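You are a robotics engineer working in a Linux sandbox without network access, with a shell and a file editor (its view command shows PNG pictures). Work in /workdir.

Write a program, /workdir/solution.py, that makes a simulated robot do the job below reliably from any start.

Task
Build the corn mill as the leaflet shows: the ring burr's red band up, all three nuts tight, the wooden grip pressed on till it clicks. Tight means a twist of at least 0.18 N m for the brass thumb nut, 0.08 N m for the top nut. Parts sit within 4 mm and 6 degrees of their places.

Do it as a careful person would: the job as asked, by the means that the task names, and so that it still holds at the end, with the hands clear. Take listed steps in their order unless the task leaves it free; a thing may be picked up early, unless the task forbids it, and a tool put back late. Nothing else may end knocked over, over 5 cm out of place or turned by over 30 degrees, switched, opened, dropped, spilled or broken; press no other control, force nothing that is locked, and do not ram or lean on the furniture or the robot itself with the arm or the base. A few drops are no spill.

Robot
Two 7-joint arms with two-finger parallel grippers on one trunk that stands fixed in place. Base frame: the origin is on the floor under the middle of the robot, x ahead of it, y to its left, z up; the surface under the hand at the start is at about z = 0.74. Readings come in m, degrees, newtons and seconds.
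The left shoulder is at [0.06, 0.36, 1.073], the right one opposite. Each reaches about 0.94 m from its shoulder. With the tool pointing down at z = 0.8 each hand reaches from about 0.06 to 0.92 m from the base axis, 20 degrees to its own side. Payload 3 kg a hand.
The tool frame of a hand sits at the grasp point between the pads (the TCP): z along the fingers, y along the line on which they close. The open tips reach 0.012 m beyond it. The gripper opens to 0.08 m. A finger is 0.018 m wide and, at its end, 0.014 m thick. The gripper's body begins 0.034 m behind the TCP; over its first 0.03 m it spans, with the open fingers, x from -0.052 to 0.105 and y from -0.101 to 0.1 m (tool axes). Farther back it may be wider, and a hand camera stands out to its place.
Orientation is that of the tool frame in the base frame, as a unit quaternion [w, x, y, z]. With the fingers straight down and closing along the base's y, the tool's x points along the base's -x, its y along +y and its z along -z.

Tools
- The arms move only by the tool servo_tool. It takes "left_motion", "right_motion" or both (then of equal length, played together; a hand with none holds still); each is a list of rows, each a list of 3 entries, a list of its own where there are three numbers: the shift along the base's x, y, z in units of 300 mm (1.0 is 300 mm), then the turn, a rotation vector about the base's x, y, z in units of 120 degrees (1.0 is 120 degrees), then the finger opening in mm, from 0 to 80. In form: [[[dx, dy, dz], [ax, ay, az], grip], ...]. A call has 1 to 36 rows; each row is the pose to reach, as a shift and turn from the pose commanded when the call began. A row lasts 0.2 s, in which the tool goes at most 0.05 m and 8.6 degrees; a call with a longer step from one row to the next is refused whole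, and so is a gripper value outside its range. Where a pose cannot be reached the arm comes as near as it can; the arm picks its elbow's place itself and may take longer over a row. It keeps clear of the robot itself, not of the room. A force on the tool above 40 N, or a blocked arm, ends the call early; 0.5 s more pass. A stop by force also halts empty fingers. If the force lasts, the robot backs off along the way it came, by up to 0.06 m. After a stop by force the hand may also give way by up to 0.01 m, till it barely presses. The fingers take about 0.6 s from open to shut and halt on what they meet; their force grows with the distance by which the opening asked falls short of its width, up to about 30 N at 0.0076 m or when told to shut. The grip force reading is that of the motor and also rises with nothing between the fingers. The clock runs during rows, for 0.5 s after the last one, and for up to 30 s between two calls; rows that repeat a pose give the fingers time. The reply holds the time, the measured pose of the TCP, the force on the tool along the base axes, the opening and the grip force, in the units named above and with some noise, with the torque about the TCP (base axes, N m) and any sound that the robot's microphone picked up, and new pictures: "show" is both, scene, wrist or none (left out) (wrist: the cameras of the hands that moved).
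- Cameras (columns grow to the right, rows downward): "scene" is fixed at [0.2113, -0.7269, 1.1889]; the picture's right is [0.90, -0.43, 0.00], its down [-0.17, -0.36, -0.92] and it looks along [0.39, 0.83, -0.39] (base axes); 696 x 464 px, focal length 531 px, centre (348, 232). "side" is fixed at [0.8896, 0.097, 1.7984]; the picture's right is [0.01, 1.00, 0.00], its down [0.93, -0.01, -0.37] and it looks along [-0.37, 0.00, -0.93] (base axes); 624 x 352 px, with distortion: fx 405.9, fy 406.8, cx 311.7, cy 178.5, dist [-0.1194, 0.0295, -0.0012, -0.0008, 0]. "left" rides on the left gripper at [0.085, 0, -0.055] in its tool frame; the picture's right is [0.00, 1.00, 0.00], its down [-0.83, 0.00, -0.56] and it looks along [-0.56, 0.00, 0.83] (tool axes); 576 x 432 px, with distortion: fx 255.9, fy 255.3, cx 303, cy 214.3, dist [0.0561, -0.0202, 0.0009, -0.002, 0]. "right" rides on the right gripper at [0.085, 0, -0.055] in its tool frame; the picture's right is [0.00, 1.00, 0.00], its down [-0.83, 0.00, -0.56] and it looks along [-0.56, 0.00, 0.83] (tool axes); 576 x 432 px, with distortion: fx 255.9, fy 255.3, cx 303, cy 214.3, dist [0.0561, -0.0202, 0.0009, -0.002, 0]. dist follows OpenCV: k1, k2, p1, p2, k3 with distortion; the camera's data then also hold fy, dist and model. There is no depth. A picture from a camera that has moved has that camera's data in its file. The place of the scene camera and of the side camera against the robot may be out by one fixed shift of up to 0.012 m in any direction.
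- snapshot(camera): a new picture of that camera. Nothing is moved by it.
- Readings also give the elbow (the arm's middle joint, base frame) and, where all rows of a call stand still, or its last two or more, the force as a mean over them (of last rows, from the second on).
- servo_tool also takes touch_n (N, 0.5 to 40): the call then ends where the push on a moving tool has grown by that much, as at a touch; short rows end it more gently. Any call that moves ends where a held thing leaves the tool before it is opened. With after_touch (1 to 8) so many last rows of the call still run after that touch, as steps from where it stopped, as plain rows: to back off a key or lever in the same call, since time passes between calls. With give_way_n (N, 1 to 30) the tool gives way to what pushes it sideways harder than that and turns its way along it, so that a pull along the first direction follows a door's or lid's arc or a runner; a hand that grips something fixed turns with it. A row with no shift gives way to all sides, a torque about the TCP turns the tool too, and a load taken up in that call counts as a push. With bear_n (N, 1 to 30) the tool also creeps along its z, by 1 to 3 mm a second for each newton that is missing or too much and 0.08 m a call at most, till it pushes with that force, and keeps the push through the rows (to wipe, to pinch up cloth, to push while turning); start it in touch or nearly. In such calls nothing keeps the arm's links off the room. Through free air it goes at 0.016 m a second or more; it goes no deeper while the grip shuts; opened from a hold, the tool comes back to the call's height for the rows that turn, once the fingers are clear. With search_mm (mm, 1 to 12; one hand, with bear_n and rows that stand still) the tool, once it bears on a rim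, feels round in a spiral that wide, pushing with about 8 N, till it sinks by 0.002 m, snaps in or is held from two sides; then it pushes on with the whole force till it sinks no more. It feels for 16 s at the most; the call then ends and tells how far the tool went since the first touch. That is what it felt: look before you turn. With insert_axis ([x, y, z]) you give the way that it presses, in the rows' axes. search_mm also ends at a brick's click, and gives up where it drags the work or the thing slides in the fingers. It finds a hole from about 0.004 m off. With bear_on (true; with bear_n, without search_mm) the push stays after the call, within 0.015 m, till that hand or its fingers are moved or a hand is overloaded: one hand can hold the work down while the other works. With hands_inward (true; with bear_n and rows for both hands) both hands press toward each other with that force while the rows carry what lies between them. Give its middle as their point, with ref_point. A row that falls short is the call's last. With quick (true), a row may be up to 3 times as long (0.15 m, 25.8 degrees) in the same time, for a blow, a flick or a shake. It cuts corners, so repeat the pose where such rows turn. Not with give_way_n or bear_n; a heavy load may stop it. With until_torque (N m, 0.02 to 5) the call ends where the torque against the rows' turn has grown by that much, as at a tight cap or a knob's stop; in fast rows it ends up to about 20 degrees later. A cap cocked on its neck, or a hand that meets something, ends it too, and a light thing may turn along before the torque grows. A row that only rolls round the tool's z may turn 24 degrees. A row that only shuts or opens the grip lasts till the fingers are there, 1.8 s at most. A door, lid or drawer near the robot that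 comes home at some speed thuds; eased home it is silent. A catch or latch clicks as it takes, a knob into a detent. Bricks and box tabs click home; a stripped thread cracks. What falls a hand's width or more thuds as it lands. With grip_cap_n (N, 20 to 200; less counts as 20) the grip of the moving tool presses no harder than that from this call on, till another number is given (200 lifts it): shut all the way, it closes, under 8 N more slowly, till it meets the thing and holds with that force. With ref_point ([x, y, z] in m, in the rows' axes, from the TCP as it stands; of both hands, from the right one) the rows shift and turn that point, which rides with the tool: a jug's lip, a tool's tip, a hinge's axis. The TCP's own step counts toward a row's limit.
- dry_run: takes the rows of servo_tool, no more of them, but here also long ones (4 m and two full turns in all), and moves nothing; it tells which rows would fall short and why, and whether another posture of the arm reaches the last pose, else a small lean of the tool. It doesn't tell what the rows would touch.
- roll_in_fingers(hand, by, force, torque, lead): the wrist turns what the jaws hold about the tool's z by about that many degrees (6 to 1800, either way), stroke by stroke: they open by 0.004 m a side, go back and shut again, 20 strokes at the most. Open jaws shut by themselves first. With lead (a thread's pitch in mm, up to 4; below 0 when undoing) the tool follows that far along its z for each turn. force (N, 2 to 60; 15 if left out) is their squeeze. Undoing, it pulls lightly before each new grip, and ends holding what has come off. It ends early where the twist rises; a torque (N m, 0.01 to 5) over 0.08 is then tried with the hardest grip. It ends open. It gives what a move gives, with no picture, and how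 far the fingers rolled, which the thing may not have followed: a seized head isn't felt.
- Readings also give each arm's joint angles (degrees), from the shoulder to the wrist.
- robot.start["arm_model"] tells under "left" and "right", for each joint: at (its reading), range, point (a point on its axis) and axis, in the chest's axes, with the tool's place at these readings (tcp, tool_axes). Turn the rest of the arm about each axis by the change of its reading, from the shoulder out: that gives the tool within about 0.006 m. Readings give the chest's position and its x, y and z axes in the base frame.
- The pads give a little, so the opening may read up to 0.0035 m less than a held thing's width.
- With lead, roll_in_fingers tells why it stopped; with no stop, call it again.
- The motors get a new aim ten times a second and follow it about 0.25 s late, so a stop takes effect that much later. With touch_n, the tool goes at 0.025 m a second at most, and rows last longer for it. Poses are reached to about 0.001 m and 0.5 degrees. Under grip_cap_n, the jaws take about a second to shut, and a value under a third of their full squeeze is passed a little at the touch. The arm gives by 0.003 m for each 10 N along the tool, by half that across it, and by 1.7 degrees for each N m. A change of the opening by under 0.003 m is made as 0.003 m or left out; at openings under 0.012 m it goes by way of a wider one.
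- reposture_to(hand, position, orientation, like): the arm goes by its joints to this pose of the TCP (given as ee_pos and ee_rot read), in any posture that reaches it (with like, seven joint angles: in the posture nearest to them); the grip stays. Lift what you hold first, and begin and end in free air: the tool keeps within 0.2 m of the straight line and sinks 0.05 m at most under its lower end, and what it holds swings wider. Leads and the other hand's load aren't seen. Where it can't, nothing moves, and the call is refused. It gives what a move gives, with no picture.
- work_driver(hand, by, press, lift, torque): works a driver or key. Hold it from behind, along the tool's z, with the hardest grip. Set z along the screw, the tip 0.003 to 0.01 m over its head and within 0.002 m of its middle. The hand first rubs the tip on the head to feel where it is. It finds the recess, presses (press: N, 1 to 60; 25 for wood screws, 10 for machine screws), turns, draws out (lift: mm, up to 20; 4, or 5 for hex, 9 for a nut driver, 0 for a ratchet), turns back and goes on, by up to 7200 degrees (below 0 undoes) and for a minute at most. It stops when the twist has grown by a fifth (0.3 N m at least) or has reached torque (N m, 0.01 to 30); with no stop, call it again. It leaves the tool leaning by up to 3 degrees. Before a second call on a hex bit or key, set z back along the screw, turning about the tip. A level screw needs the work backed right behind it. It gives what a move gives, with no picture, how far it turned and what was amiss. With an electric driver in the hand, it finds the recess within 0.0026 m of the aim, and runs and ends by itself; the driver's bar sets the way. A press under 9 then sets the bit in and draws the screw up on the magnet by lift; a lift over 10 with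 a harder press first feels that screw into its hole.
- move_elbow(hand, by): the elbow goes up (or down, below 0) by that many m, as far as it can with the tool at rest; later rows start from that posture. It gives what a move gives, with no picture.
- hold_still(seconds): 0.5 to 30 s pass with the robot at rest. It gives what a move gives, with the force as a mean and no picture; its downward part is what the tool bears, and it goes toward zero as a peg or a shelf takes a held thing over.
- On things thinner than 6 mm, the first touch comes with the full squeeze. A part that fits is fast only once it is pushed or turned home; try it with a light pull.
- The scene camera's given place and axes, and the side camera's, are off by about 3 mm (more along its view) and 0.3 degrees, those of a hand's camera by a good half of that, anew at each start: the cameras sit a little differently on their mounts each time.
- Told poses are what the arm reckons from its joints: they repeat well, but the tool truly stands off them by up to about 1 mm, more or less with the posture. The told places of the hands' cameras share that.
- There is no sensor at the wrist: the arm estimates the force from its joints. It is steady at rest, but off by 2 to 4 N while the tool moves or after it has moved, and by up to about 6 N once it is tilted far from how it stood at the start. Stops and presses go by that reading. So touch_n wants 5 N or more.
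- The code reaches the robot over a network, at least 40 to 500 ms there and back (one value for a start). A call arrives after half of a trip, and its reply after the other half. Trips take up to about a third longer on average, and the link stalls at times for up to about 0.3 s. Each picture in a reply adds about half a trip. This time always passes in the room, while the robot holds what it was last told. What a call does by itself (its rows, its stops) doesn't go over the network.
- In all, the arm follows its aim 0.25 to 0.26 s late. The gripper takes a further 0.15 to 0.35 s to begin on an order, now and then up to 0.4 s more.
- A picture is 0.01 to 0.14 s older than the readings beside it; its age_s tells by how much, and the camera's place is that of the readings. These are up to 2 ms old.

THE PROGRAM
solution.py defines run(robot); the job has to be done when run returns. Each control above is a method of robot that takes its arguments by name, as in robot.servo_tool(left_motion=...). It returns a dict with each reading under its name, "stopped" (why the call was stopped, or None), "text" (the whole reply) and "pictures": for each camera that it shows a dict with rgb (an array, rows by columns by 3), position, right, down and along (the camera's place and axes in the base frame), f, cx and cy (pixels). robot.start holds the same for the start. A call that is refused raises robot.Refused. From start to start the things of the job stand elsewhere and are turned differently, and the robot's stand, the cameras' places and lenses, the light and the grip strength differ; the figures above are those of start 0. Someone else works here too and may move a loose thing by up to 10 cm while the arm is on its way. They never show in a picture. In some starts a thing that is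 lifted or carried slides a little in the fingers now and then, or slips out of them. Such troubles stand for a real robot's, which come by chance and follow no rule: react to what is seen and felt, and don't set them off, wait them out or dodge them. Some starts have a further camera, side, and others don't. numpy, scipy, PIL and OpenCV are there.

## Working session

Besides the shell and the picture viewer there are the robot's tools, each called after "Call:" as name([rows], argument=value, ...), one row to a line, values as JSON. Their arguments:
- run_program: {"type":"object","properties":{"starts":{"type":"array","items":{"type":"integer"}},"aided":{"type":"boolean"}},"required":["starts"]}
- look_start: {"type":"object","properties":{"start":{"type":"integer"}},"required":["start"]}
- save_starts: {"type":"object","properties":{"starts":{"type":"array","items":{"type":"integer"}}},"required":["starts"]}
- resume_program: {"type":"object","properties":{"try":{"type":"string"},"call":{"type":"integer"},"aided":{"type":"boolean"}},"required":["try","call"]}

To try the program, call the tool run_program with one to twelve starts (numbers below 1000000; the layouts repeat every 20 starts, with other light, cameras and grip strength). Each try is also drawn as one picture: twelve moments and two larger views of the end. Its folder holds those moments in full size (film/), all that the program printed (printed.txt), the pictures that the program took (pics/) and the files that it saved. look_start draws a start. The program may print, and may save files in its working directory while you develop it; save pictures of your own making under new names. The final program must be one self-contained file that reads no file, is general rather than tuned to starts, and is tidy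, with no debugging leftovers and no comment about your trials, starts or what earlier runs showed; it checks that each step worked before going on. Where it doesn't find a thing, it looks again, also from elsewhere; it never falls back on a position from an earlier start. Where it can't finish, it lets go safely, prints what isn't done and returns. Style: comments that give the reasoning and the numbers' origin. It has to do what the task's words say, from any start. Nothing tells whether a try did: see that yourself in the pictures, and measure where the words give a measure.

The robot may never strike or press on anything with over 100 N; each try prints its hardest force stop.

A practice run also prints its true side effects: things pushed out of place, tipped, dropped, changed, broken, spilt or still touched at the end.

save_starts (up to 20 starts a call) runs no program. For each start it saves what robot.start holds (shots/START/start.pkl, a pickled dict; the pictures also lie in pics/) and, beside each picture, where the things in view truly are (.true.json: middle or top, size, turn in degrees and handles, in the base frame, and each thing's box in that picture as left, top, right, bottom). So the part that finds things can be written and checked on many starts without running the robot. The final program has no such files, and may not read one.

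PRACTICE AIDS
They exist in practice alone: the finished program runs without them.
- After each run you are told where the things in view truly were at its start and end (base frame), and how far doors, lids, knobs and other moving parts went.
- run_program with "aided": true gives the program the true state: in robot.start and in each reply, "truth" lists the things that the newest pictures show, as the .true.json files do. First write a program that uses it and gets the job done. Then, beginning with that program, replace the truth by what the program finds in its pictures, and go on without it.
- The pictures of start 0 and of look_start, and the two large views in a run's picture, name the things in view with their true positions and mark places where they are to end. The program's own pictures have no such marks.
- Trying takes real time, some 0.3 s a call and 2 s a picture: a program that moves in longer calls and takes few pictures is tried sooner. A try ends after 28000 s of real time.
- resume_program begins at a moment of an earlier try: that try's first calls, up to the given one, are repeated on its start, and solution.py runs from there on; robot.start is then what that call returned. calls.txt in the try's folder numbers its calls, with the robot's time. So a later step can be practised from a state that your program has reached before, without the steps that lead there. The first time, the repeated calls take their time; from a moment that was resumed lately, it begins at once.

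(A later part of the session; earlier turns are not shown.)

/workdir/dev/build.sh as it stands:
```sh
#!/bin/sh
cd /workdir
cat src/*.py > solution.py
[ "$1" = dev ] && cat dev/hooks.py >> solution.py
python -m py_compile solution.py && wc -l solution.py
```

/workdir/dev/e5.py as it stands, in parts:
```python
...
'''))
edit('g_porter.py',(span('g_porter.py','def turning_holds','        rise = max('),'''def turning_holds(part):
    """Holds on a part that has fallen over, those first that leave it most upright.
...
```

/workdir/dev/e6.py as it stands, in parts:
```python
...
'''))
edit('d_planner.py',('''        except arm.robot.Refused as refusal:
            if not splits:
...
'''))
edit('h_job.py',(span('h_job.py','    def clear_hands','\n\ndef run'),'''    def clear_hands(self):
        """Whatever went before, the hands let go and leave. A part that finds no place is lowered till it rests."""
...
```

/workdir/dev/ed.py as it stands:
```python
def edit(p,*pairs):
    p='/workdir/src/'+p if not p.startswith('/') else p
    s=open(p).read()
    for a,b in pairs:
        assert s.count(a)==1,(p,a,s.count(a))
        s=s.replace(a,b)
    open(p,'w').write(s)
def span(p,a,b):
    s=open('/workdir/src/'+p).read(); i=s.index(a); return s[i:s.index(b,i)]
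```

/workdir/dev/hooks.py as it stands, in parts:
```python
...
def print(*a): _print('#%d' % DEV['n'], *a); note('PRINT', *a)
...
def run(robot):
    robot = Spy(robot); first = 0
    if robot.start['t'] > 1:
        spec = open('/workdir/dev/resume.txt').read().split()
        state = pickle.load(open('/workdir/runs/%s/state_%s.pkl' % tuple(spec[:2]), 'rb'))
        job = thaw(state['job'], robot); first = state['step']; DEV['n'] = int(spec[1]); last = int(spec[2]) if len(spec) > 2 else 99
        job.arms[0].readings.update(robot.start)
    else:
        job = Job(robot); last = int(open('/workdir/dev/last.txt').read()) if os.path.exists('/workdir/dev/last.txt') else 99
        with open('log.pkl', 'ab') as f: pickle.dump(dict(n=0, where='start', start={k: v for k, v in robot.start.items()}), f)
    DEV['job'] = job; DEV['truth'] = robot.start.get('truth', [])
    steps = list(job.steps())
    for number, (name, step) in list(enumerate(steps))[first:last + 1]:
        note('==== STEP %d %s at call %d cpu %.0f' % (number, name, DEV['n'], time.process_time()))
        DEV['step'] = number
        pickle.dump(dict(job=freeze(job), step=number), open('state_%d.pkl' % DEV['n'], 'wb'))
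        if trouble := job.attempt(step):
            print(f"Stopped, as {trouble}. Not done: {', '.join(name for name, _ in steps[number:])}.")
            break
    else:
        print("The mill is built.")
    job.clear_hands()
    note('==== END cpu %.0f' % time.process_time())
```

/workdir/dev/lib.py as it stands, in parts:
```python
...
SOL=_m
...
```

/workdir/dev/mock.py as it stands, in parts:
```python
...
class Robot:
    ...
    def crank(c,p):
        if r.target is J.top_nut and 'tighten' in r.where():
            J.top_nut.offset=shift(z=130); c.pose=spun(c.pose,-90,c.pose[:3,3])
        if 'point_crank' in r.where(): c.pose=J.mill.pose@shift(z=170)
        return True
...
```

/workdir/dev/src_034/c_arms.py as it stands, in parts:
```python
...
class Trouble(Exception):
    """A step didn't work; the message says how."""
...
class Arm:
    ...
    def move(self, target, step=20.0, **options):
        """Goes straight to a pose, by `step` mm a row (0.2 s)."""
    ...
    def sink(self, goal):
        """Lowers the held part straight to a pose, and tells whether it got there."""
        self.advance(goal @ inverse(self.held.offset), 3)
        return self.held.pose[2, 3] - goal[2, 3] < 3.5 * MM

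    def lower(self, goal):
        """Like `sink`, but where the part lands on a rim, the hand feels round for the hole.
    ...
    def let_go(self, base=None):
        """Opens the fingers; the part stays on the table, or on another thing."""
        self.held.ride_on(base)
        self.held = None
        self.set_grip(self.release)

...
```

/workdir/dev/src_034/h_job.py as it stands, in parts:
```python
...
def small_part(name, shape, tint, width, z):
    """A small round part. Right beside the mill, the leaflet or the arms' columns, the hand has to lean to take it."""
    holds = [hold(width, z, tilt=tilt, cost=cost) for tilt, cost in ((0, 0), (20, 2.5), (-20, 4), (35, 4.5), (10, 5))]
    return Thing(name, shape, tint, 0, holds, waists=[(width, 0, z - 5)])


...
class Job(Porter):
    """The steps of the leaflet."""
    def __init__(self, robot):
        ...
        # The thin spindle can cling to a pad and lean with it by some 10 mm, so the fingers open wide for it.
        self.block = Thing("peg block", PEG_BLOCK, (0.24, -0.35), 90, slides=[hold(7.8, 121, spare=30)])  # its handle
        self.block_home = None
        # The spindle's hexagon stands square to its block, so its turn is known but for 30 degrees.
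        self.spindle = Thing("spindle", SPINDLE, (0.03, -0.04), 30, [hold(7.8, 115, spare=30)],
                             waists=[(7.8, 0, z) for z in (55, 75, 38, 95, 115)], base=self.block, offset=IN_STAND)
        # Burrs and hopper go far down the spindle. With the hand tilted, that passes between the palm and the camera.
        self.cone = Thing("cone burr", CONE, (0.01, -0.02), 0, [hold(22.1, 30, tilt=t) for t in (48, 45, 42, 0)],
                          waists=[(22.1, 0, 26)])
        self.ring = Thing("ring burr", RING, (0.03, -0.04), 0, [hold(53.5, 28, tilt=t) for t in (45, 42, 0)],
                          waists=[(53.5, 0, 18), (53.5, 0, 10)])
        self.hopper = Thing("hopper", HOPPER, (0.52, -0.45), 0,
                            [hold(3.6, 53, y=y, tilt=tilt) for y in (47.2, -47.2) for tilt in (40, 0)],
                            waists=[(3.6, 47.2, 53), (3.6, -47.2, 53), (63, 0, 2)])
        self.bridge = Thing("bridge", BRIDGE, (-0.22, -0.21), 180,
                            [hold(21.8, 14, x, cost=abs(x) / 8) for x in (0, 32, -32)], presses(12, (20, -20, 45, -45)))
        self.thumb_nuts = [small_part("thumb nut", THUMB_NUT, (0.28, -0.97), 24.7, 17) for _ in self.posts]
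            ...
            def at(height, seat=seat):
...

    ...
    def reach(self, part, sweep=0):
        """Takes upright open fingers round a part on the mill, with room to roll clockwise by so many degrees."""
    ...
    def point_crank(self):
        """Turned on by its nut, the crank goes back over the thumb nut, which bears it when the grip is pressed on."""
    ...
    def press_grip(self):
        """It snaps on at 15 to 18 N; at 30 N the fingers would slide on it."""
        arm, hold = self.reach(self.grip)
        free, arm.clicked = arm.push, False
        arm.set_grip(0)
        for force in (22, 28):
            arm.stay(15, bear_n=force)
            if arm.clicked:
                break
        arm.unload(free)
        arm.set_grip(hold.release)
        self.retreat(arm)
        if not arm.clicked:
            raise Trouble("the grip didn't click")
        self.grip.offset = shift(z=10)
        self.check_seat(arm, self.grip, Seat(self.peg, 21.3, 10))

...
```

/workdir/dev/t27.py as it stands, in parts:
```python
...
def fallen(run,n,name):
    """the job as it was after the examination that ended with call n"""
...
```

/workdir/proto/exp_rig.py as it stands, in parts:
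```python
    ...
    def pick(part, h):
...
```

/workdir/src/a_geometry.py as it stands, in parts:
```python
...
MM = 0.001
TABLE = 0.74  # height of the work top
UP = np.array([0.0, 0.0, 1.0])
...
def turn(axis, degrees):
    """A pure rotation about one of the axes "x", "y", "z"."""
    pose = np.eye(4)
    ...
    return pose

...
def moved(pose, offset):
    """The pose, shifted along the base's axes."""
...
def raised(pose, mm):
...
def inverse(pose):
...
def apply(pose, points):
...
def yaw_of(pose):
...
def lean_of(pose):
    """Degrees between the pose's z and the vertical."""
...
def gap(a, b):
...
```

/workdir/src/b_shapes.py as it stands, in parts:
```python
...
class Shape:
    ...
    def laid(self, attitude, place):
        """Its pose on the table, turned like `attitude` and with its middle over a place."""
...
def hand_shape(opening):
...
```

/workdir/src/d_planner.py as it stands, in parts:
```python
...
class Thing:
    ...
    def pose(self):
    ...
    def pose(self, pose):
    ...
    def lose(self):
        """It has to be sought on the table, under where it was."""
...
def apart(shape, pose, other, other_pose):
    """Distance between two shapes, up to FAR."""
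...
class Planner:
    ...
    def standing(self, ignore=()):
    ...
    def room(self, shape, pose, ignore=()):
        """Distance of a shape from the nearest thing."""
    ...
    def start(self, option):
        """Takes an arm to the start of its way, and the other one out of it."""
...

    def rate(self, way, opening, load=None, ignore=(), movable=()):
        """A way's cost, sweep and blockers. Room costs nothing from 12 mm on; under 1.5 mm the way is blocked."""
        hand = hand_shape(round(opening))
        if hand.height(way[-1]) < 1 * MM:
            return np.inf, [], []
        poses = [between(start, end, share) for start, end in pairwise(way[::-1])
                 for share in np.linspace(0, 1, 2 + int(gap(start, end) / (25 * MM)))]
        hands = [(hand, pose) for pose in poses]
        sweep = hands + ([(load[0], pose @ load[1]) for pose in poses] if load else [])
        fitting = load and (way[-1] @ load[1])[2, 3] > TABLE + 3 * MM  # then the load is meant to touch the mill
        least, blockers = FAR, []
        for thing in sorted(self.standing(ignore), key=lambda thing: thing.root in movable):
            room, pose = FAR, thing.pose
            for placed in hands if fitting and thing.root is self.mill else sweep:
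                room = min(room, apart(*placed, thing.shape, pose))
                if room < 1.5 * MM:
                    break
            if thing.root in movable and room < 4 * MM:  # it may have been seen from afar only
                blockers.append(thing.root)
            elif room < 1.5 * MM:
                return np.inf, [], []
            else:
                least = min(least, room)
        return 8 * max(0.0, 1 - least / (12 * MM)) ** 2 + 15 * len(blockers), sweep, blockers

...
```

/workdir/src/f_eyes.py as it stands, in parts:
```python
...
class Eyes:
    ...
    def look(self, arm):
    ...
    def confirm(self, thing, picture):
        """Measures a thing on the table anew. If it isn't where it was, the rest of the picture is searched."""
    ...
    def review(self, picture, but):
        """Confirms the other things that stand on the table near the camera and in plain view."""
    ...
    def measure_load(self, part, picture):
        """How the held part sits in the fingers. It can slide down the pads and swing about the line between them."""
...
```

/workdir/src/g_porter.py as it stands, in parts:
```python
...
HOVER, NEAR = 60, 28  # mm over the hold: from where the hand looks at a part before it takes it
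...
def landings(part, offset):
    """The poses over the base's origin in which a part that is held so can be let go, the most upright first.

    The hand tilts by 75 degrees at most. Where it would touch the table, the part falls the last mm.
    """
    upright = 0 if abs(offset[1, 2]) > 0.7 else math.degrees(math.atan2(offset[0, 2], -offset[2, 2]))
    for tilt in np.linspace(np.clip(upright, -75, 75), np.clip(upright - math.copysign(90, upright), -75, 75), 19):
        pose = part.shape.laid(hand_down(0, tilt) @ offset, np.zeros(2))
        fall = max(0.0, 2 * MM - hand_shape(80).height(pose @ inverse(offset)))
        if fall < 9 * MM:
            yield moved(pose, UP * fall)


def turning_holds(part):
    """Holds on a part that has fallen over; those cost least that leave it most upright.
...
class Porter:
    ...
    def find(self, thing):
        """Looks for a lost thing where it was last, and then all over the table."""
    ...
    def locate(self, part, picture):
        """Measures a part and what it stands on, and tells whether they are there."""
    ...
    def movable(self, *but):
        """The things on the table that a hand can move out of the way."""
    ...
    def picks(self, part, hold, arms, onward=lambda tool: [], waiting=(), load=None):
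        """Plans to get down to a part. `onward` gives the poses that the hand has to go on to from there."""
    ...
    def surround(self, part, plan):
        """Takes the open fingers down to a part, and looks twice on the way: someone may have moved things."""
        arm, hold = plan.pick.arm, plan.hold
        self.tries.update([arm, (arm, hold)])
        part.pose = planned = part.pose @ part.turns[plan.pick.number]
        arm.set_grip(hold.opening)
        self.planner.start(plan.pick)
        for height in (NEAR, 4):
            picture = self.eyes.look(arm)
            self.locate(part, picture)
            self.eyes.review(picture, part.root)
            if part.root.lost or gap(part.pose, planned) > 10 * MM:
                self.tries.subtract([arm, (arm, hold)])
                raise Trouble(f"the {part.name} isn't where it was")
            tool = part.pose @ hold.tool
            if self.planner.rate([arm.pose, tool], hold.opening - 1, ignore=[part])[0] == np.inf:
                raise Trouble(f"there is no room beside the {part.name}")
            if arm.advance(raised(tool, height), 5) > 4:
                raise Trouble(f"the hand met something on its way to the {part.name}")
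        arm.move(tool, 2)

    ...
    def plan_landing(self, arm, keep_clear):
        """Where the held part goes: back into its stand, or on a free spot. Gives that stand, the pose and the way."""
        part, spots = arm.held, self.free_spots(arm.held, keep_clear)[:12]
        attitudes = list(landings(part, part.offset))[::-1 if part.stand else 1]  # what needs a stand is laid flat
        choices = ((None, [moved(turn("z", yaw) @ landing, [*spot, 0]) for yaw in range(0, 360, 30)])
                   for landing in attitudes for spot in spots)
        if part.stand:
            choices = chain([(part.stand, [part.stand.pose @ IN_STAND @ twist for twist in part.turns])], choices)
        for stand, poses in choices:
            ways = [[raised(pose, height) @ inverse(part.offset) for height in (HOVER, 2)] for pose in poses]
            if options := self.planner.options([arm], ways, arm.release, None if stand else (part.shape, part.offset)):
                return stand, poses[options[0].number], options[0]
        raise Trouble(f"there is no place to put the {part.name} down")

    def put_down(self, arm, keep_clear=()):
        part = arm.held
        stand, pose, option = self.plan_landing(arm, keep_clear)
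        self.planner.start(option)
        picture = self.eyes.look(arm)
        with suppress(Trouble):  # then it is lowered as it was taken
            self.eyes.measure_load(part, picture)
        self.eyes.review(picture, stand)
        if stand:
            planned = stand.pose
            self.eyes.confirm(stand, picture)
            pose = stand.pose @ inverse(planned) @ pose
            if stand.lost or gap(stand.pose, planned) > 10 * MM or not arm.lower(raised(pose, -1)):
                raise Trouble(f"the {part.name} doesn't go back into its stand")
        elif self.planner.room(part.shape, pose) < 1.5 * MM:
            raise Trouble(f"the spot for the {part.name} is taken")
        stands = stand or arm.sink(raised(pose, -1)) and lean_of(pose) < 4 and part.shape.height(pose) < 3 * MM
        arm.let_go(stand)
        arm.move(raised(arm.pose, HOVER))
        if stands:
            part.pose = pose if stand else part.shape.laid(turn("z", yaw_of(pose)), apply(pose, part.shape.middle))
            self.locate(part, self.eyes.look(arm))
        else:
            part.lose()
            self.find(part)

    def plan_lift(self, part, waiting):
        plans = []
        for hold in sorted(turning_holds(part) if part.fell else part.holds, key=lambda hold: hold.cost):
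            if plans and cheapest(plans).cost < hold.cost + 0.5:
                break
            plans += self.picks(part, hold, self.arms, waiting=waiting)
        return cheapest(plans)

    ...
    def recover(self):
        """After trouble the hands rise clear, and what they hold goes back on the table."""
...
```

View /workdir/v/a.png

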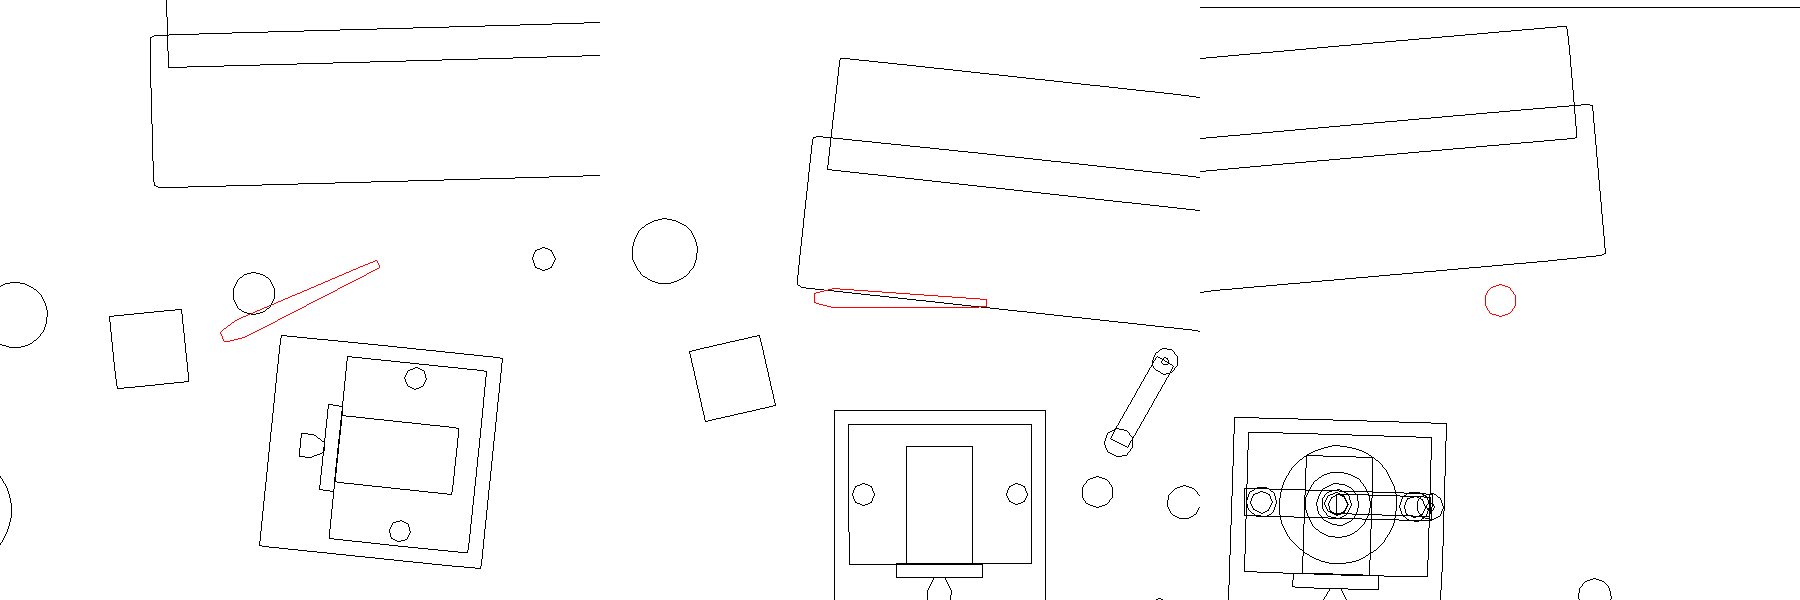

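```bash
cd /workdir/dev; cat > t29.py <<'EOF'
from t27 import *
for run,n,name in (('034_start361',516,'top nut'),('034_start360',130,'spindle')):
    J,part=fallen(run,n,name); print(run,lean_of(part.pose))
    H=sorted(turning_holds(part),key=lambda h:h.cost); print(len(H))
    rows=[]
    for h in H:
        tool=part.pose@h.tool; hand=hand_shape(round(h.opening))
        rooms={t.name:min(apart(hand,raised(tool,z),t.shape,t.pose) for z in (0,28,60))/MM for t in J.planner.standing([part]) if t.root not in J.movable(part)}
        w=min(rooms,key=rooms.get); rows.append((rooms[w],w,h,tool))
    for r,w,h,tool in sorted(rows,key=lambda r:-r[0])[:12]:
        P=J.picks(part,h,J.arms) if r>1 else []
        print('room %.1f %s cost %.1f'%(r,w,h.cost),'y-bearing %.0f lean %.0f'%(math.degrees(math.atan2(tool[1,1],tool[0,1])),180-lean_of(tool)),'z %.1f'%((tool[2,3]-TABLE)/MM),[(p.pick.arm.side,round(p.cost,1),[b.name for b in p.pick.blockers]) for p in P])
EOF
python t29.py
```

```text
034_start361 176.69314252228733
3
room -1.4 leaflet cost 25.4 y-bearing 170 lean 30 z 16.9 []
room -1.5 leaflet cost 25.3 y-bearing -160 lean 30 z 16.9 []
room -4.4 leaflet cost 25.5 y-bearing -130 lean 30 z 16.9 []
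034_start360 92.47764463262565
83
room -1.5 mill body cost 20.6 y-bearing -155 lean 50 z 16.6 []
room -1.8 mill body cost 14.2 y-bearing -155 lean 30 z 16.9 []
room -2.3 mill body cost 16.3 y-bearing -155 lean 40 z 17.0 []
room -2.4 mill body cost 12.0 y-bearing -155 lean 20 z 16.4 []
room -2.4 mill body cost 20.2 y-bearing 25 lean 20 z 16.4 []
room -3.3 mill body cost 16.0 y-bearing -155 lean 30 z 16.9 []
room -3.4 mill body cost 13.0 y-bearing -155 lean 20 z 16.4 []
room -3.4 mill body cost 21.0 y-bearing 25 lean 20 z 16.4 []
room -3.8 mill body cost 7.6 y-bearing -155 lean 0 z 14.0 []
room -3.8 mill body cost 14.3 y-bearing 25 lean 0 z 14.0 []
room -3.9 mill body cost 19.2 y-bearing -155 lean 40 z 17.0 []
room -4.2 mill body cost 10.2 y-bearing -155 lean 10 z 15.4 []
```

```bash
cd /workdir/dev; n=$(grep -n "STEP 18\|STEP 19" ../runs/034_start369/notes.txt); echo "$n"; awk '/STEP 19/{f=1} f' ../runs/034_start369/notes.txt | cut -c1-200 | head -90
```

```text
913:==== STEP 18 put the grip on at call 792 cpu 209
1173:==== STEP 19 press the grip home at call 1024 cpu 327
==== STEP 19 press the grip home at call 1024 cpu 327
  PLAN grip right hold 0 cost 0.0
#1025 t2359 serv press_grip>reach>surround>set_grip r p[ 79.4  17.3 251.6] yaw -33 lean 18 F[-0.9  0.3  0.9] w40.6  
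#1026 t2361 repo press_grip>reach>surround>start>travel>travel>reposture r p[ 79.7  16.4 267.6] yaw 12 lean 4 F[ 0.3  0.1 -0.7] w40.6 q[  47   -6    2  136   -3   47 -138]  
#1028 t2362 snap press_grip>reach>surround>look r p[ 79.7  16.5 267.6] yaw 12 lean 4 F[ 0.4  0.2 -0.6] w40.6  ['taken']
      measure_mill mill body [469.1  23.9 740.0] yaw 176.8 lean 0.0 ERR[-0.3  0.6  0.0] dyaw -0.2 sup  (1.1s)
#1029 t2366 serv press_grip>reach>surround>advance r p[ 79.6  17.6 236.5] yaw 12 lean 4 F[ 1.5  0.8 -0.8] w40.6 {'touch_n': 6} 
#1031 t2367 snap press_grip>reach>surround>look r p[ 79.7  17.6 236.5] yaw 12 lean 4 F[ 1.5  0.8 -1.1] w40.6  ['taken']
      measure_mill mill body [469.0  23.8 740.0] yaw 176.8 lean 0.0 ERR[-0.2  0.8 -0.0] dyaw -0.2 sup  (1.0s)
#1032 t2371 serv press_grip>reach>surround>advance r p[ 79.1  16.7 211.6] yaw 12 lean 4 F[-0.3  0.9 -0.8] w40.6 {'touch_n': 6} 
#1033 t2372 serv press_grip>reach>surround r p[ 79.1  17.2 209.0] yaw 12 lean 4 F[-0.7 -0.7 -0.5] w40.6  
#1034 t2374 serv press_grip>set_grip r p[ 79.2  17.2 209.0] yaw 12 lean 4 F[-0.3 -0.5 -0.9] w26.4  
#1035 t2377 serv press_grip r p[ 78.7  16.2 206.5] yaw 12 lean 4 F[ 3.4  4.2 21.9] w26.4 {'bear_n': 22} ['heard: snap']
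#1036 t2379 serv press_grip>unload>nudge r p[ 78.6  16.0 206.7] yaw 12 lean 4 F[ 1.5  1.2 11.4] w26.4  
#1037 t2380 serv press_grip>unload>nudge r p[ 78.8  16.1 206.8] yaw 12 lean 4 F[-0.1 -1.1  2.4] w26.4  
#1038 t2382 serv press_grip>set_grip r p[ 79.2  16.7 204.1] yaw 12 lean 4 F[-0.4  0.1 -0.2] w35.4  
#1039 t2384 serv press_grip>retreat r p[ 79.0  17.4 249.5] yaw 12 lean 4 F[ 0.9  0.6 -0.1] w35.4  
#1041 t2385 snap press_grip>check_seat>look r p[ 79.1  17.2 249.4] yaw 12 lean 4 F[0.9 0.6 0.0] w35.4  ['taken']
      measure_mill mill body [468.9  24.1 740.1] yaw 176.8 lean 0.0 ERR[-0.2  0.5  0.1] dyaw -0.2 sup  (1.0s)
      measure_pin spindle [ 0.0 -0.0 50.0] yaw 0.0 lean 0.5 ERR[-0.4  0.7  0.1] dyaw -4.2 trueyaw -59.0 sup 0.00/0 (0.1s)
      measure_rise grip [ 77.6  15.6 175.2] yaw 12.1 lean 3.7 ERR[-0.6  0.4  1.3] truetilt 4 sup 0.55/122 0.53/124 0.20/126 (0.2s)
PRINT The mill is built.
#1042 t2390 repo clear_hands>park>travel>travel>reposture r p[-78.6 407.2 332.7] yaw -105 lean 2 F[-0.0  0.1 -1.2] w35.4 q[ -3 -15   0 135  -2  58 -74]  
#1043 t2392 repo clear_hands>park>travel>travel>reposture r p[127.8 731.9 409.6] yaw 138 lean 0 F[-1.4  0.2  0.4] w35.4 q[-52 -26  -2 133  -1  72  -9]  
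==== END cpu 335
```

```bash
cd /workdir/dev; sed -n 913,1172p ../runs/034_start369/notes.txt | grep -v "measure_mill\| repo \|snap " | cut -c1-190 | sed 's/  */ /g' | awk 'NR<=14 || /PRINT|measure_crank|measure_rise|measure_load|examine/' | head -60
```

```text
==== STEP 18 put the grip on at call 792 cpu 209
 PLAN grip right hold 0 cost 3.3
#793 t1801 serv stack>fetch>take>pinch>surround>set_grip r p[128.9 732.7 410.0] yaw 138 lean 0 F[-0.3 1.2 -0.7] w41.2 
 confirm grip [ 73.2 437.4 0.0] yaw 33.2 lean 0.0 ERR[-0.6 -0.6 0.0] sup 0.55/121 0.55/121 (0.4s)
#800 t1816 serv stack>fetch>take>pinch>surround>advance r p[ 73.9 437.0 58.5] yaw 33 lean 0 F[-0.3 -0.1 0.4] w41.2 {'touch_n': 6} 
 confirm grip [ 73.8 437.6 0.0] yaw 33.2 lean 0.0 ERR[-0.1 -0.4 0.0] sup 0.55/135 0.54/135 (0.4s)
#803 t1821 serv stack>fetch>take>pinch>surround>advance r p[ 73.5 438.0 33.4] yaw 33 lean 0 F[ 0.6 0.6 -0.9] w41.2 {'touch_n': 6} 
#804 t1822 serv stack>fetch>take>pinch>surround r p[ 73.6 437.8 30.3] yaw 33 lean 0 F[-0.5 1.0 -0.3] w41.2 
#805 t1824 serv stack>fetch>take>pinch>set_grip r p[ 73.8 437.8 30.5] yaw 33 lean 0 F[-0.1 0.5 -0.3] w26.7 
#808 t1828 serv stack>fetch>take r p[ 74.1 437.7 89.4] yaw 33 lean 0 F[ 1.0 0.8 -0.4] w26.7 
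#810 t1832 serv stack>fetch>travel r p[ 45.3 115.6 278.2] yaw 138 lean 10 F[-0.7 0.9 -0.2] w32.5 ['heard: thud']
PRINT FORCED grip from 246 mm, now [(88, 14)]
#814 t1837 serv stack>fetch>travel>set_grip r p[ 45.3 116.0 278.0] yaw 138 lean 10 F[-0.6 1.0 -0.1] w0.0 
PRINT Trouble: the grip slipped out of the fingers.
 examine [ 634.4 -235.0 754.0] grip [-167.3 259.9 13.2] yaw -61.0 lean 88.1 ERR[0.1 0.3 4.3]!! truetilt 88 fell True ['0.28/329', '0.28/291', '0.28/296', '0.29/304', '0.59/256', '0.
 measure_load grip [-157.5 301.6 69.0] yaw 9.7 lean 42.0 ERR[0.1 0.0 8.7]!! truetilt 42 sup 0.16/154 0.04/153 0.09/153 0.62/142 (0.9s)
 examine [ 589.5 -279.4 754.0] grip [-146.5 300.9 13.1] yaw 11.7 lean 87.5 ERR[0.2 0.2 1.2] truetilt 88 fell True ['0.30/323', '0.34/311', '0.31/299', '0.25/305', '0.67/259', '0.66/
 measure_load grip [-128.6 298.6 49.6] yaw -174.2 lean 2.5 ERR[ -0.4 0.5 -15.4]!! sup 0.49/170 0.48/167 0.49/166 0.44/167 (1.5s)
PRINT Trouble: the grip isn't where it was.
PRINT Trouble: the grip isn't where it was.
 measure_load grip [ 79.7 2.3 212.2] yaw 91.2 lean 3.8 ERR[-0.0 4.0 1.1]!! truetilt 176 sup 0.18/124 0.17/123 0.08/141 0.40/114 (0.3s)
 measure_crank crank [ 0.3 -0.1 170.5] yaw 1.2 lean 3.6 ERR[-1.7 0.2 5.4]!! dyaw 0.0 truetilt 3 trueyaw 178.0 sup 0.75/188 (0.5s)
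 measure_rise grip [ 76.2 1.0 183.8] yaw 1.2 lean 3.7 ERR[-171.2 225.5 183.6]!! sup 0.05/128 0.10/131 0.11/133 (0.1s)
 measure_rise grip [ 81.3 -0.8 185.0] yaw 1.2 lean 3.7 ERR[-166.8 223.9 184.9]!! sup 0.11/115 0.21/118 0.21/118 (0.2s)
 measure_rise grip [ 78.8 1.5 183.4] yaw 1.2 lean 3.4 ERR[-169.1 225.9 183.5]!! sup 0.05/103 0.06/107 0.06/108 (0.2s)
PRINT Trouble: the grip doesn't show on the mill.
 examine [236.5 255.9 754.0] grip [ 248.3 -224.8 -0.1] yaw -176.9 lean 0.0 ERR[-0.6 -0.3 0.0] fell False ['0.70/256', '0.69/260', '0.69/261', '0.45/287', '0.30/222', '0.34/265', '0.4
 measure_load grip [ 80.6 0.7 212.1] yaw -43.8 lean 3.9 ERR[ 0.4 -0.2 1.2] truetilt 4 sup 0.14/117 0.09/125 0.15/129 0.55/105 (0.9s)
 measure_crank crank [ 0.7 -0.0 170.3] yaw 12.1 lean 3.7 ERR[-1.3 -0.3 5.4]!! dyaw -0.0 truetilt 3 trueyaw -171.0 sup 0.63/243 (0.7s)
 measure_rise grip [ 77.8 16.7 177.1] yaw 12.1 lean 3.7 ERR[-0.8 0.6 1.0] truetilt 3 sup 0.67/123 (0.1s)
```

```bash
cd /workdir/dev; sed -n 913,1172p ../runs/034_start369/notes.txt | grep -v "measure_mill\| repo \|snap " | cut -c1-330 | sed 's/  */ /g' | awk '/589.5 -279.4/{f=1} f' | head -48 | cut -c1-300
```

```text
 examine [ 589.5 -279.4 754.0] grip [-146.5 300.9 13.1] yaw 11.7 lean 87.5 ERR[0.2 0.2 1.2] truetilt 88 fell True ['0.30/323', '0.34/311', '0.31/299', '0.25/305', '0.67/259', '0.66/260', '0.49/255', '0.46/255', '0.32/266', '0.32/268', '0.34/269', '0.67/261', '0.66/266', '0.48/253', '0.45/255'] (9s)
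 PLAN grip left hold 5 cost 2.1
#886 t2015 serv stack>fetch>set_aside>take>pinch>surround>set_grip l p[ 205.9 -665.4 410.0] yaw -132 lean 0 F[-1.2 -0.3 -0.2] w40.9 
 confirm grip [-145.7 300.7 13.1] yaw 11.8 lean 87.5 ERR[ 1.1 -0.0 1.2] truetilt 88 sup 0.58/153 (0.9s)
#893 t2033 serv stack>fetch>set_aside>take>pinch>surround>advance l p[-124.4 288.6 45.5] yaw 150 lean 30 F[-0.8 -0.5 -0.8] w40.9 {'touch_n': 6} 
 confirm grip [-146.0 301.1 13.1] yaw 11.2 lean 87.5 ERR[0.7 0.2 1.2] truetilt 88 sup 0.49/187 0.48/187 (1.0s)
#896 t2038 serv stack>fetch>set_aside>take>pinch>surround>advance l p[-124.2 288.7 21.2] yaw 150 lean 30 F[ 1.2 -0.1 -0.9] w40.9 {'touch_n': 6} 
#897 t2039 serv stack>fetch>set_aside>take>pinch>surround l p[-124.9 287.9 16.8] yaw 150 lean 30 F[ 0.4 -0.4 0.7] w40.9 
#898 t2041 serv stack>fetch>set_aside>take>pinch>set_grip l p[-124.4 288.1 16.4] yaw 149 lean 30 F[1.6 0.1 0.2] w26.4 
#901 t2045 serv stack>fetch>set_aside>take l p[-124.0 288.5 76.3] yaw 149 lean 30 F[ 0.5 -0.5 -0.1] w26.4 
 measure_load grip [-128.6 298.6 49.6] yaw -174.2 lean 2.5 ERR[ -0.4 0.5 -15.4]!! sup 0.49/170 0.48/167 0.49/166 0.44/167 (1.5s)
#906 t2060 serv stack>fetch>set_aside>put_down>sink>advance l p[-125.9 298.4 40.3] yaw 3 lean 56 F[-0.9 -0.2 -0.9] w26.4 {'touch_n': 6} 
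#907 t2062 serv stack>fetch>set_aside>put_down>let_go>set_grip l p[-126.2 298.0 41.1] yaw 3 lean 56 F[-0.5 0.7 -0.3] w34.5 
#908 t2063 serv stack>fetch>set_aside>put_down l p[-126.0 297.9 100.3] yaw 3 lean 56 F[-1.2 -1.1 -1.3] w34.5 
 search grip [-78.3 281.6 0.0] yaw -176.8 lean 0.0 ERR[-1.6 1.1 0.0] truetilt 180
 search took 1s
 confirm grip [-78.3 281.6 0.0] yaw -176.8 lean 0.0 ERR[-1.6 1.1 0.0] truetilt 180 sup 0.12/94 0.14/34 0.22/34 0.11/35 (1.7s)
 PLAN grip left hold 0 cost 2.3
#911 t2072 serv stack>fetch>take>pinch>surround>set_grip l p[-126.0 298.1 100.7] yaw 3 lean 56 F[-0.7 -1.5 -1.5] w40.3 
 search grip LOST [-78.3 281.6 0.0] yaw 18.2 lean 0.0 ERR[-1.6 1.1 0.0] truetilt 180
 search took 0s
 confirm grip LOST [-78.3 281.6 0.0] yaw 18.2 lean 0.0 ERR[-1.6 1.1 0.0] truetilt 180 sup 0.27/123 0.25/124 0.30/117 0.05/46 (1.0s)
PRINT Trouble: the grip isn't where it was.
STATE 914
#915 t2084 serv recover>recover l p[-78.0 282.3 229.8] yaw 18 lean 0 F[-1.1 -0.3 -0.8] w40.3 {'touch_n': 15} 
#917 t2089 serv stack>fetch>find>view>set_grip l p[-58.4 283.7 329.0] yaw 3 lean 30 F[-0.1 0.9 -1.3] w80.0 
#918 t2093 serv stack>fetch>find>view>advance l p[-58.5 283.7 268.1] yaw 4 lean 30 F[-0.6 -1.1 -0.9] w80.0 {'touch_n': 6} 
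 search grip [-77.5 280.7 0.0] yaw -176.8 lean 0.0 ERR[-0.8 0.1 0.0] truetilt 180
 search took 1s
 PLAN grip left hold 0 cost 2.2
#921 t2103 serv stack>fetch>take>pinch>surround>set_grip l p[-58.5 283.7 268.1] yaw 4 lean 30 F[-0.5 -0.8 -1.2] w40.9 
 search grip LOST [-77.5 280.7 0.0] yaw 3.2 lean 0.0 ERR[-0.8 0.1 0.0] truetilt 180
 search took 0s
 confirm grip LOST [-77.5 280.7 0.0] yaw 3.2 lean 0.0 ERR[-0.8 0.1 0.0] truetilt 180 sup 0.26/126 0.25/123 0.28/120 0.07/56 (1.0s)
PRINT Trouble: the grip isn't where it was.
STATE 924
#925 t2114 serv recover>recover l p[-77.1 281.1 230.9] yaw 3 lean 0 F[ 0.3 0.6 -1.6] w40.9 {'touch_n': 15} 
#929 t2127 serv stack>fetch>find>view>set_grip r p[-93.6 292.7 328.1] yaw 138 lean 30 F[-0.9 2.4 1.4] w80.0 
#930 t2131 serv stack>fetch>find>view>advance r p[-92.0 293.5 268.7] yaw 138 lean 30 F[-1.3 0.7 2.4] w80.0 {'touch_n': 6} 
 search grip [-75.6 281.0 0.0] yaw -176.8 lean 0.0 ERR[1.1 0.4 0.0] truetilt 180
 search took 1s
 PLAN grip left hold 0 cost 2.3
#933 t2138 serv stack>fetch>take>pinch>surround>set_grip l p[ 205.2 -665.2 410.0] yaw -132 lean 0 F[-1.0 -0.9 -1.0] w40.9 
 search grip [-78.2 280.3 0.0] yaw -176.8 lean 0.0 ERR[-1.4 -0.3 0.0] truetilt 180
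 search took 0s
 confirm grip [-78.2 280.3 0.0] yaw -176.8 lean 0.0 ERR[-1.4 -0.3 0.0] truetilt 180 sup 0.31/124 0.30/123 0.31/119 0.05/50 (1.2s)
#939 t2153 serv stack>fetch>take>pinch>surround>advance l p[-78.4 280.8 57.6] yaw -177 lean 0 F[ 0.4 -0.2 -0.8] w40.9 {'touch_n': 6} 
 confirm grip [-79.2 280.6 0.0] yaw -176.8 lean 0.0 ERR[-2.5 0.1 0.0] truetilt 180 sup 0.35/140 0.36/141 (0.6s)
```

```bash
cd /workdir; cat > /tmp/e.py <<'EOF'
import sys; sys.path.insert(0,'/workdir/dev')
from ed import *
edit('d_planner.py',
('''    def rate(self, way, opening, load=None, ignore=(), movable=()):
        """A way's cost, sweep and blockers. Room costs nothing from 12 mm on; under 1.5 mm the way is blocked."""
''','''    def rate(self, way, opening, load=None, ignore=(), movable=(), needed=1.5 * MM):
        """A way's cost, sweep and blockers. Room costs nothing from 12 mm on; with less than needed it is blocked."""
'''),
('''                if room < 1.5 * MM:
                    break''','''                if room < needed:
                    break'''),
("elif room < 1.5 * MM:","elif room < needed:"))
edit('g_porter.py',
("self.planner.rate([arm.pose, tool], hold.opening - 1, ignore=[part])[0]","self.planner.rate([arm.pose, tool], hold.opening, ignore=[part], needed=0)[0]"),
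('''    The hand tilts by 75 degrees at most. Where it would touch the table, the part falls the last mm.
    """
    upright = 0 if abs(offset[1, 2]) > 0.7 else math.degrees(math.atan2(offset[0, 2], -offset[2, 2]))
    for tilt in np.linspace(np.clip(upright, -75, 75), np.clip(upright - math.copysign(90, upright), -75, 75), 19):
''','''    The hand tilts by 75 degrees at most. Where it would touch the table, the part falls the last mm. One that was
    upside down needs two such turns, and from a lean of 100 degrees it stays on its side for the second.
    """
    upright = 0 if abs(offset[1, 2]) > 0.7 else math.degrees(math.atan2(offset[0, 2], -offset[2, 2]))
    for tilt in np.linspace(*np.clip([upright, upright - math.copysign(90 + 10 * (abs(upright) > 90), upright)], -75, 75), 19):
'''),
(span('g_porter.py','    def put_down(','    def plan_lift('),'''    def put_down(self, arm, keep_clear=()):
        part = arm.held
        stand, pose, option = self.plan_landing(arm, keep_clear)
        self.planner.start(option)
        picture, height = self.eyes.look(arm), part.pose[2, 3]
        with suppress(Trouble):  # then it is lowered as it was taken
            self.eyes.measure_load(part, picture)
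        self.eyes.review(picture, stand)
        if stand:
            planned = stand.pose
            self.eyes.confirm(stand, picture)
            pose = stand.pose @ inverse(planned) @ pose
            if stand.lost or gap(stand.pose, planned) > 10 * MM or not arm.lower(raised(pose, -1)):
                raise Trouble(f"the {part.name} doesn't go back into its stand")
        elif self.planner.room(part.shape, pose) < 1.5 * MM:
            raise Trouble(f"the spot for the {part.name} is taken")
        else:  # whether it has slid down the pads, the touch on the table tells better than the picture
            part.pose = moved(part.pose, UP * max(0.0, height - part.pose[2, 3]))
        stands = stand or arm.sink(raised(pose, -1)) and lean_of(pose) < 4 and part.shape.height(pose) < 3 * MM
        arm.let_go(stand)
        arm.move(raised(arm.pose, HOVER))
        if stands:
            part.pose = pose if stand else part.shape.laid(turn("z", yaw_of(pose)), apply(pose, part.shape.middle))
        if not (stands and self.locate(part, self.eyes.look(arm)) and gap(part.pose, pose) < 10 * MM):
            part.lose()
            self.find(part)

'''))
edit('h_job.py',('''        arm, hold = self.reach(self.grip)
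''','''        if abs(yaw_of(inverse(self.mill.pose) @ self.crank.pose)) > 5:  # trouble with the grip has turned it
            self.point_crank()
        arm, hold = self.reach(self.grip)
'''))
EOF
python /tmp/e.py; cd dev; cat > t30.py <<'EOF'
from re2 import *
J,arm,P,e=at('034_start361',20)
J2=SOL.Job.__new__(SOL.Job)
for part in (J.cone,J.ring,J.hopper,J.thumb_nuts[0],J.spacer,J.top_nut,J.grip):
    row=[]
    for lean in (180,177,90):
        part.base=None; part.offset=part.shape.laid(turn('z',20)@turn('y',lean),np.array([0.5,0,0])); part.fell=True
        H=sorted(turning_holds(part),key=lambda h:h.cost)
        l=next(landings(part,inverse(H[0].tool))) if H else None
        row.append('%d: %d holds'%(lean,len(H))+(' cost %.0f lands %.0f from %.0f'%(H[0].cost,lean_of(l),part.shape.height(l)/MM) if H else ''))
    print(part.name,row)
EOF
python t30.py
```

```text
cone burr ['180: 0 holds', '177: 0 holds', '90: 42 holds cost 1 lands 0 from 0']
ring burr ['180: 132 holds cost 20 lands 79 from 8', '177: 118 holds cost 19 lands 77 from 8', '90: 68 holds cost 0 lands 0 from 0']
hopper ['180: 119 holds cost 17 lands 67 from 7', '177: 99 holds cost 16 lands 66 from 5', '90: 6 holds cost 17 lands 68 from 9']
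thumb nut ['180: 0 holds', '177: 5 holds cost 28 lands 99 from 8', '90: 40 holds cost 5 lands 10 from 3']
spacer ['180: 24 holds cost 25 lands 100 from 5', '177: 21 holds cost 24 lands 97 from 5', '90: 36 holds cost 5 lands 10 from 2']
top nut ['180: 24 holds cost 26 lands 98 from 6', '177: 29 holds cost 25 lands 97 from 3', '90: 40 holds cost 4 lands 10 from 1']
grip ['180: 24 holds cost 25 lands 98 from 6', '177: 29 holds cost 24 lands 95 from 5', '90: 40 holds cost 2 lands 0 from 0']
```

```bash
cd /workdir; cat > /tmp/e.py <<'EOF'
import sys; sys.path.insert(0,'/workdir/dev')
from ed import *
edit('g_porter.py',
("np.linspace(*np.clip([upright, upright - math.copysign(90 + 10 * (abs(upright) > 90), upright)], -75, 75), 19)","np.linspace(*np.clip([upright, upright - math.copysign(100, upright)], -75, 75), 21)"),
("""        attitudes = list(landings(part, part.offset))[::-1 if part.stand else 1]  # what needs a stand is laid flat
""","""        wanted = 90 if part.stand else 0  # what needs a stand is laid flat
        attitudes = sorted(landings(part, part.offset), key=lambda landing: abs(lean_of(landing) - wanted))
"""))
edit('h_job.py',("waists=[(width, 0, z - 5)])","waists=[(width, 0, z - 5), (width, 0, z - 9)])"),
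("waists=[(22.1, 0, 26)])","waists=[(22.1, 0, 26), (35.2, 0, 1)])"))
EOF
python /tmp/e.py; cd dev; sed -i "s/for lean in (180,177,90):/for lean in (180,177,90,103 if part is J.cone else 64):/; s/' cost %.0f lands %.0f from %.0f'%(H\[0\].cost,/' z %.0f cost %.0f lands %.0f from %.0f'%(H[0].tool[2,3]\/MM,H[0].cost,/; s/^for part in (J.cone/J.cone.waists=[(22.1, 0, 26), (35.2, 0, 1)]\nfor p in (J.thumb_nuts[0],J.spacer,J.top_nut,J.grip): w=p.waists[0]; p.waists=[w,(w[0],0,w[2]-4)]\nfor part in (J.cone/" t30.py; python t30.py
```

```text
cone burr ['180: 60 holds z 1 cost 19 lands 86 from 6', '177: 55 holds z 1 cost 19 lands 86 from 3', '90: 62 holds z 26 cost 1 lands 0 from 0', '103: 60 holds z 25 cost 6 lands 15 from 2']
ring burr ['180: 132 holds z 10 cost 20 lands 79 from 8', '177: 118 holds z 10 cost 19 lands 76 from 8', '90: 68 holds z 18 cost 0 lands 0 from 0', '64: 44 holds z 18 cost 0 lands 0 from 0']
hopper ['180: 119 holds z 2 cost 17 lands 75 from 2', '177: 99 holds z 2 cost 17 lands 66 from 6', '90: 6 holds z 2 cost 17 lands 68 from 9', '64: 12 holds z 53 cost 0 lands 0 from 0']
thumb nut ['180: 24 holds z -2 cost 25 lands 98 from 6', '177: 34 holds z -1 cost 24 lands 95 from 5', '90: 60 holds z 12 cost 5 lands 10 from 3', '64: 40 holds z 13 cost 2 lands 0 from 3']
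spacer ['180: 48 holds z 3 cost 24 lands 98 from 8', '177: 56 holds z 4 cost 23 lands 98 from 6', '90: 54 holds z 12 cost 5 lands 10 from 2', '64: 40 holds z 13 cost 2 lands 0 from 3']
top nut ['180: 48 holds z 3 cost 24 lands 98 from 6', '177: 58 holds z 3 cost 23 lands 95 from 5', '90: 60 holds z 14 cost 4 lands 10 from 1', '64: 40 holds z 14 cost 1 lands 0 from 3']
grip ['180: 48 holds z 16 cost 23 lands 98 from 5', '177: 58 holds z 16 cost 22 lands 95 from 4', '90: 60 holds z 25 cost 2 lands 0 from 0', '64: 40 holds z 25 cost 0 lands 0 from 0']
```

```bash
cd /workdir; python - <<'EOF'
import sys; sys.path.insert(0,'/workdir/dev')
from ed import *
edit('/workdir/dev/hooks.py',("    steps = list(job.steps())\n","""    if first and any(t.lost for t in job.things):
        for t in job.things: t.fell = t.fell or t.lost and bool(t.holds)
        job.recover()
    steps = list(job.steps())
"""))
EOF
awk 'length>120' src/*.py; dev/build.sh dev; echo "034_start362 63 2" > dev/resume.txt; cd dev; time python mock.py 16 2>&1 | tail -5
```

```text
2499 solution.py
16 sim 506 calls 302 cpu 88 >drawer:16 ASIDE:crank
real	1m30.093s
user	1m29.612s
sys	0m0.413s
```

Call:
resume_program(try="034_start362", call=63, aided=true)

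```text
start 362: the program ran to its end; ended at 336 s after 98 calls; force stops 0; side effects: none; picture: runs/035_start362/film.png
truly, at the start (base frame, m): mill body middle [0.406, -0.009, 0.82], turned -91.0 degrees; meal drawer middle [0.339, 0.179, 0.758], turned -71.0 degrees; spindle middle [0.496, 0.136, 0.818], turned -97.0 degrees; cone burr middle [0.504, 0.263, 0.754], turned 67.0 degrees; ring burr middle [0.56, 0.339, 0.754], turned -98.0 degrees; copper hopper middle [0.379, 0.322, 0.765], turned 179.0 degrees; bridge middle [0.57, -0.27, 0.746], turned -148.0 degrees; spacer middle [0.231, -0.155, 0.75], turned -178.0 degrees; crank middle [0.392, -0.173, 0.751], turned -179.0 degrees; brass thumb nut middle [0.454, -0.264, 0.747], turned 28.0 degrees; brass thumb nut middle [0.242, -0.05, 0.747], turned -37.0 degrees; top nut middle [0.283, -0.285, 0.75], turned 64.0 degrees; wooden grip middle [0.385, -0.237, 0.756], turned 137.0 degrees; peg block middle [0.496, 0.136, 0.75], turned -97.0 degrees; mill leaflet middle [0.715, 0.036, 0.873], turned -108.0 degrees
truly, at the end (base frame, m): mill body middle [0.406, -0.009, 0.82], turned -91.0 degrees; meal drawer middle [0.403, -0.009, 0.772], turned -91.0 degrees; spindle middle [0.496, 0.136, 0.818], turned -97.0 degrees; cone burr middle [0.504, 0.263, 0.754], turned 67.0 degrees; ring burr middle [0.56, 0.339, 0.754], turned -98.0 degrees; copper hopper middle [0.379, 0.322, 0.765], turned 179.0 degrees; bridge middle [0.57, -0.27, 0.746], turned -148.0 degrees; spacer middle [0.231, -0.155, 0.75], turned -178.0 degrees; crank middle [0.392, -0.173, 0.751], turned -179.0 degrees; brass thumb nut middle [0.454, -0.264, 0.747], turned 28.0 degrees; brass thumb nut middle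 [0.517, -0.201, 0.747], turned -8.0 degrees; top nut middle [0.283, -0.285, 0.75], turned 64.0 degrees; wooden grip middle [0.385, -0.237, 0.756], turned 137.0 degrees
#156 The mill is built.
```

```bash
cd /workdir; grep "PRINT\|examine\|PLAN\|measure_load\|STEP\|confirm drawer" runs/035_start362/notes.txt | cut -c1-290 | sed 's/  */ /g'; cat dev/mock.py | head -30; echo "drawer,bridge,crank;3" > dev/slips.txt; cat dev/exp_slip.py >> solution.py
```

```text
==== STEP 1 put the drawer in at call 65 cpu 1
 examine [267.0 -21.4 758.0] drawer [ 8.4 -173.5 2.6] yaw -4.8 lean 11.1 ERR[ 1.6 -0.0 6.4]!! dyaw 0.9 truetilt 12 fell True ['0.54/1287', '0.51/1262', '0.54/1287', '0.54/1288', '0.54/1289', '0.54/1291', '0.53/1293', '0.32/1263', '0.33/1268'] (12s)
 PLAN drawer right hold 14 cost 0.8
 confirm drawer [ 8.2 -172.2 2.6] yaw -5.2 lean 11.1 ERR[1.3 1.3 6.4]!! dyaw 0.5 truetilt 12 sup 0.60/526 (0.7s)
 confirm drawer [ 7.5 -172.6 2.6] yaw -5.3 lean 11.1 ERR[0.6 0.9 6.4]!! dyaw 0.4 truetilt 12 sup 0.56/663 0.55/666 (1.4s)
 measure_load drawer [443.9 214.7 59.9] yaw -178.4 lean 1.7 ERR[-0.7 -0.9 0.0] dyaw 0.3 sup 0.31/710 0.29/680 0.28/634 0.58/814 (1.8s)
 confirm drawer [445.6 214.7 -0.1] yaw -178.9 lean 0.0 ERR[-0.2 -1.4 0.0] dyaw -0.2 sup 0.66/537 (1.0s)
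 PLAN drawer right hold 1 cost 2.4
 confirm drawer [445.9 214.7 -0.1] yaw -178.9 lean 0.0 ERR[ 0.1 -1.4 0.0] dyaw -0.2 sup 0.63/540 (0.6s)
 confirm drawer [445.8 214.8 -0.1] yaw -179.1 lean 0.0 ERR[-0.0 -1.4 0.0] dyaw -0.4 sup 0.60/663 (0.7s)
 measure_load drawer [ 0.8 -164.4 24.9] yaw -0.2 lean 0.3 ERR[1.1 0.1 0.3] dyaw 0.4 sup 0.32/723 0.31/640 0.31/536 0.54/820 (1.5s)
==== STEP 2 push the drawer home at call 140 cpu 48
PRINT The mill is built.
"""kinematic mock of the robot with stubbed eyes, for checking plans"""
import os
os.environ['OMP_NUM_THREADS']=os.environ['OPENBLAS_NUM_THREADS']='1'
from lib import *
import time,traceback
G=SOL
class Refused(Exception): pass
LAY=pickle.load(open('/workdir/dev/layouts.pkl','rb'))
NAME={'meal drawer':'drawer','copper hopper':'hopper','brass thumb nut':'thumb nut','wooden grip':'grip','mill leaflet':'leaflet'}
class Robot:
    def __init__(self,st):
        self.start=s=pickle.load(open('/workdir/shots/%d/start.pkl'%(st%20),'rb')); self.Refused=Refused; self.t=0; self.n=0
        self.K={h:Kinematics(s['arm_model'][h],np.array(s['chest position'])) for h in('left','right')}
        self.q={h:np.radians(s[h+'_joint angles']) for h in self.K}; self.w={h:0.08 for h in self.K}; self.job=None; self.worst={}
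    def reply(self,text=''):
        r=dict(t=round(self.t,1),text=text,stopped=None,pictures={'left':None,'right':None,'scene':None}); self.n+=1
        for h in self.K:
            T=self.K[h].chain(self.q[h])[0][0]
            r.update({h+'_ee_pos':T[:3,3],h+'_ee_rot':np.roll(Rotation.from_matrix(T[:3,:3]).as_quat(),1),h+'_joint angles':np.degrees(self.q[h]),h+'_gripper_width':self.w[h],h+'_gripper_force':0,h+'_contact_force':[0,0,0],h+'_torque':[0,0,0]})
        return r
    def where(self): return '>'.join(f.name for f in traceback.extract_stack() if '/src/' in f.filename and f.name not in('call','servo','attempt','move','put','run'))
    def check(self,h):
        J=self.job; arm=next(a for a in J.arms if a.side==h); T=self.K[h].chain(self.q[h])[0][0]
        d=J.planner.link_room(arm,self.q[h])[0]/MM
        if d<3: self.warn('links',d)
        for t in J.planner.standing([self.target]):
            d=apart(hand_shape(round(self.w[h]*1000)),T,t.shape,t.pose)/MM
            if d<1: self.warn('hand-'+t.name,d)
            if arm.held and t.root is not J.mill and t is not arm.held.stand:
                d=apart(arm.held.shape,T@arm.held.offset,t.shape,t.pose)/MM
```

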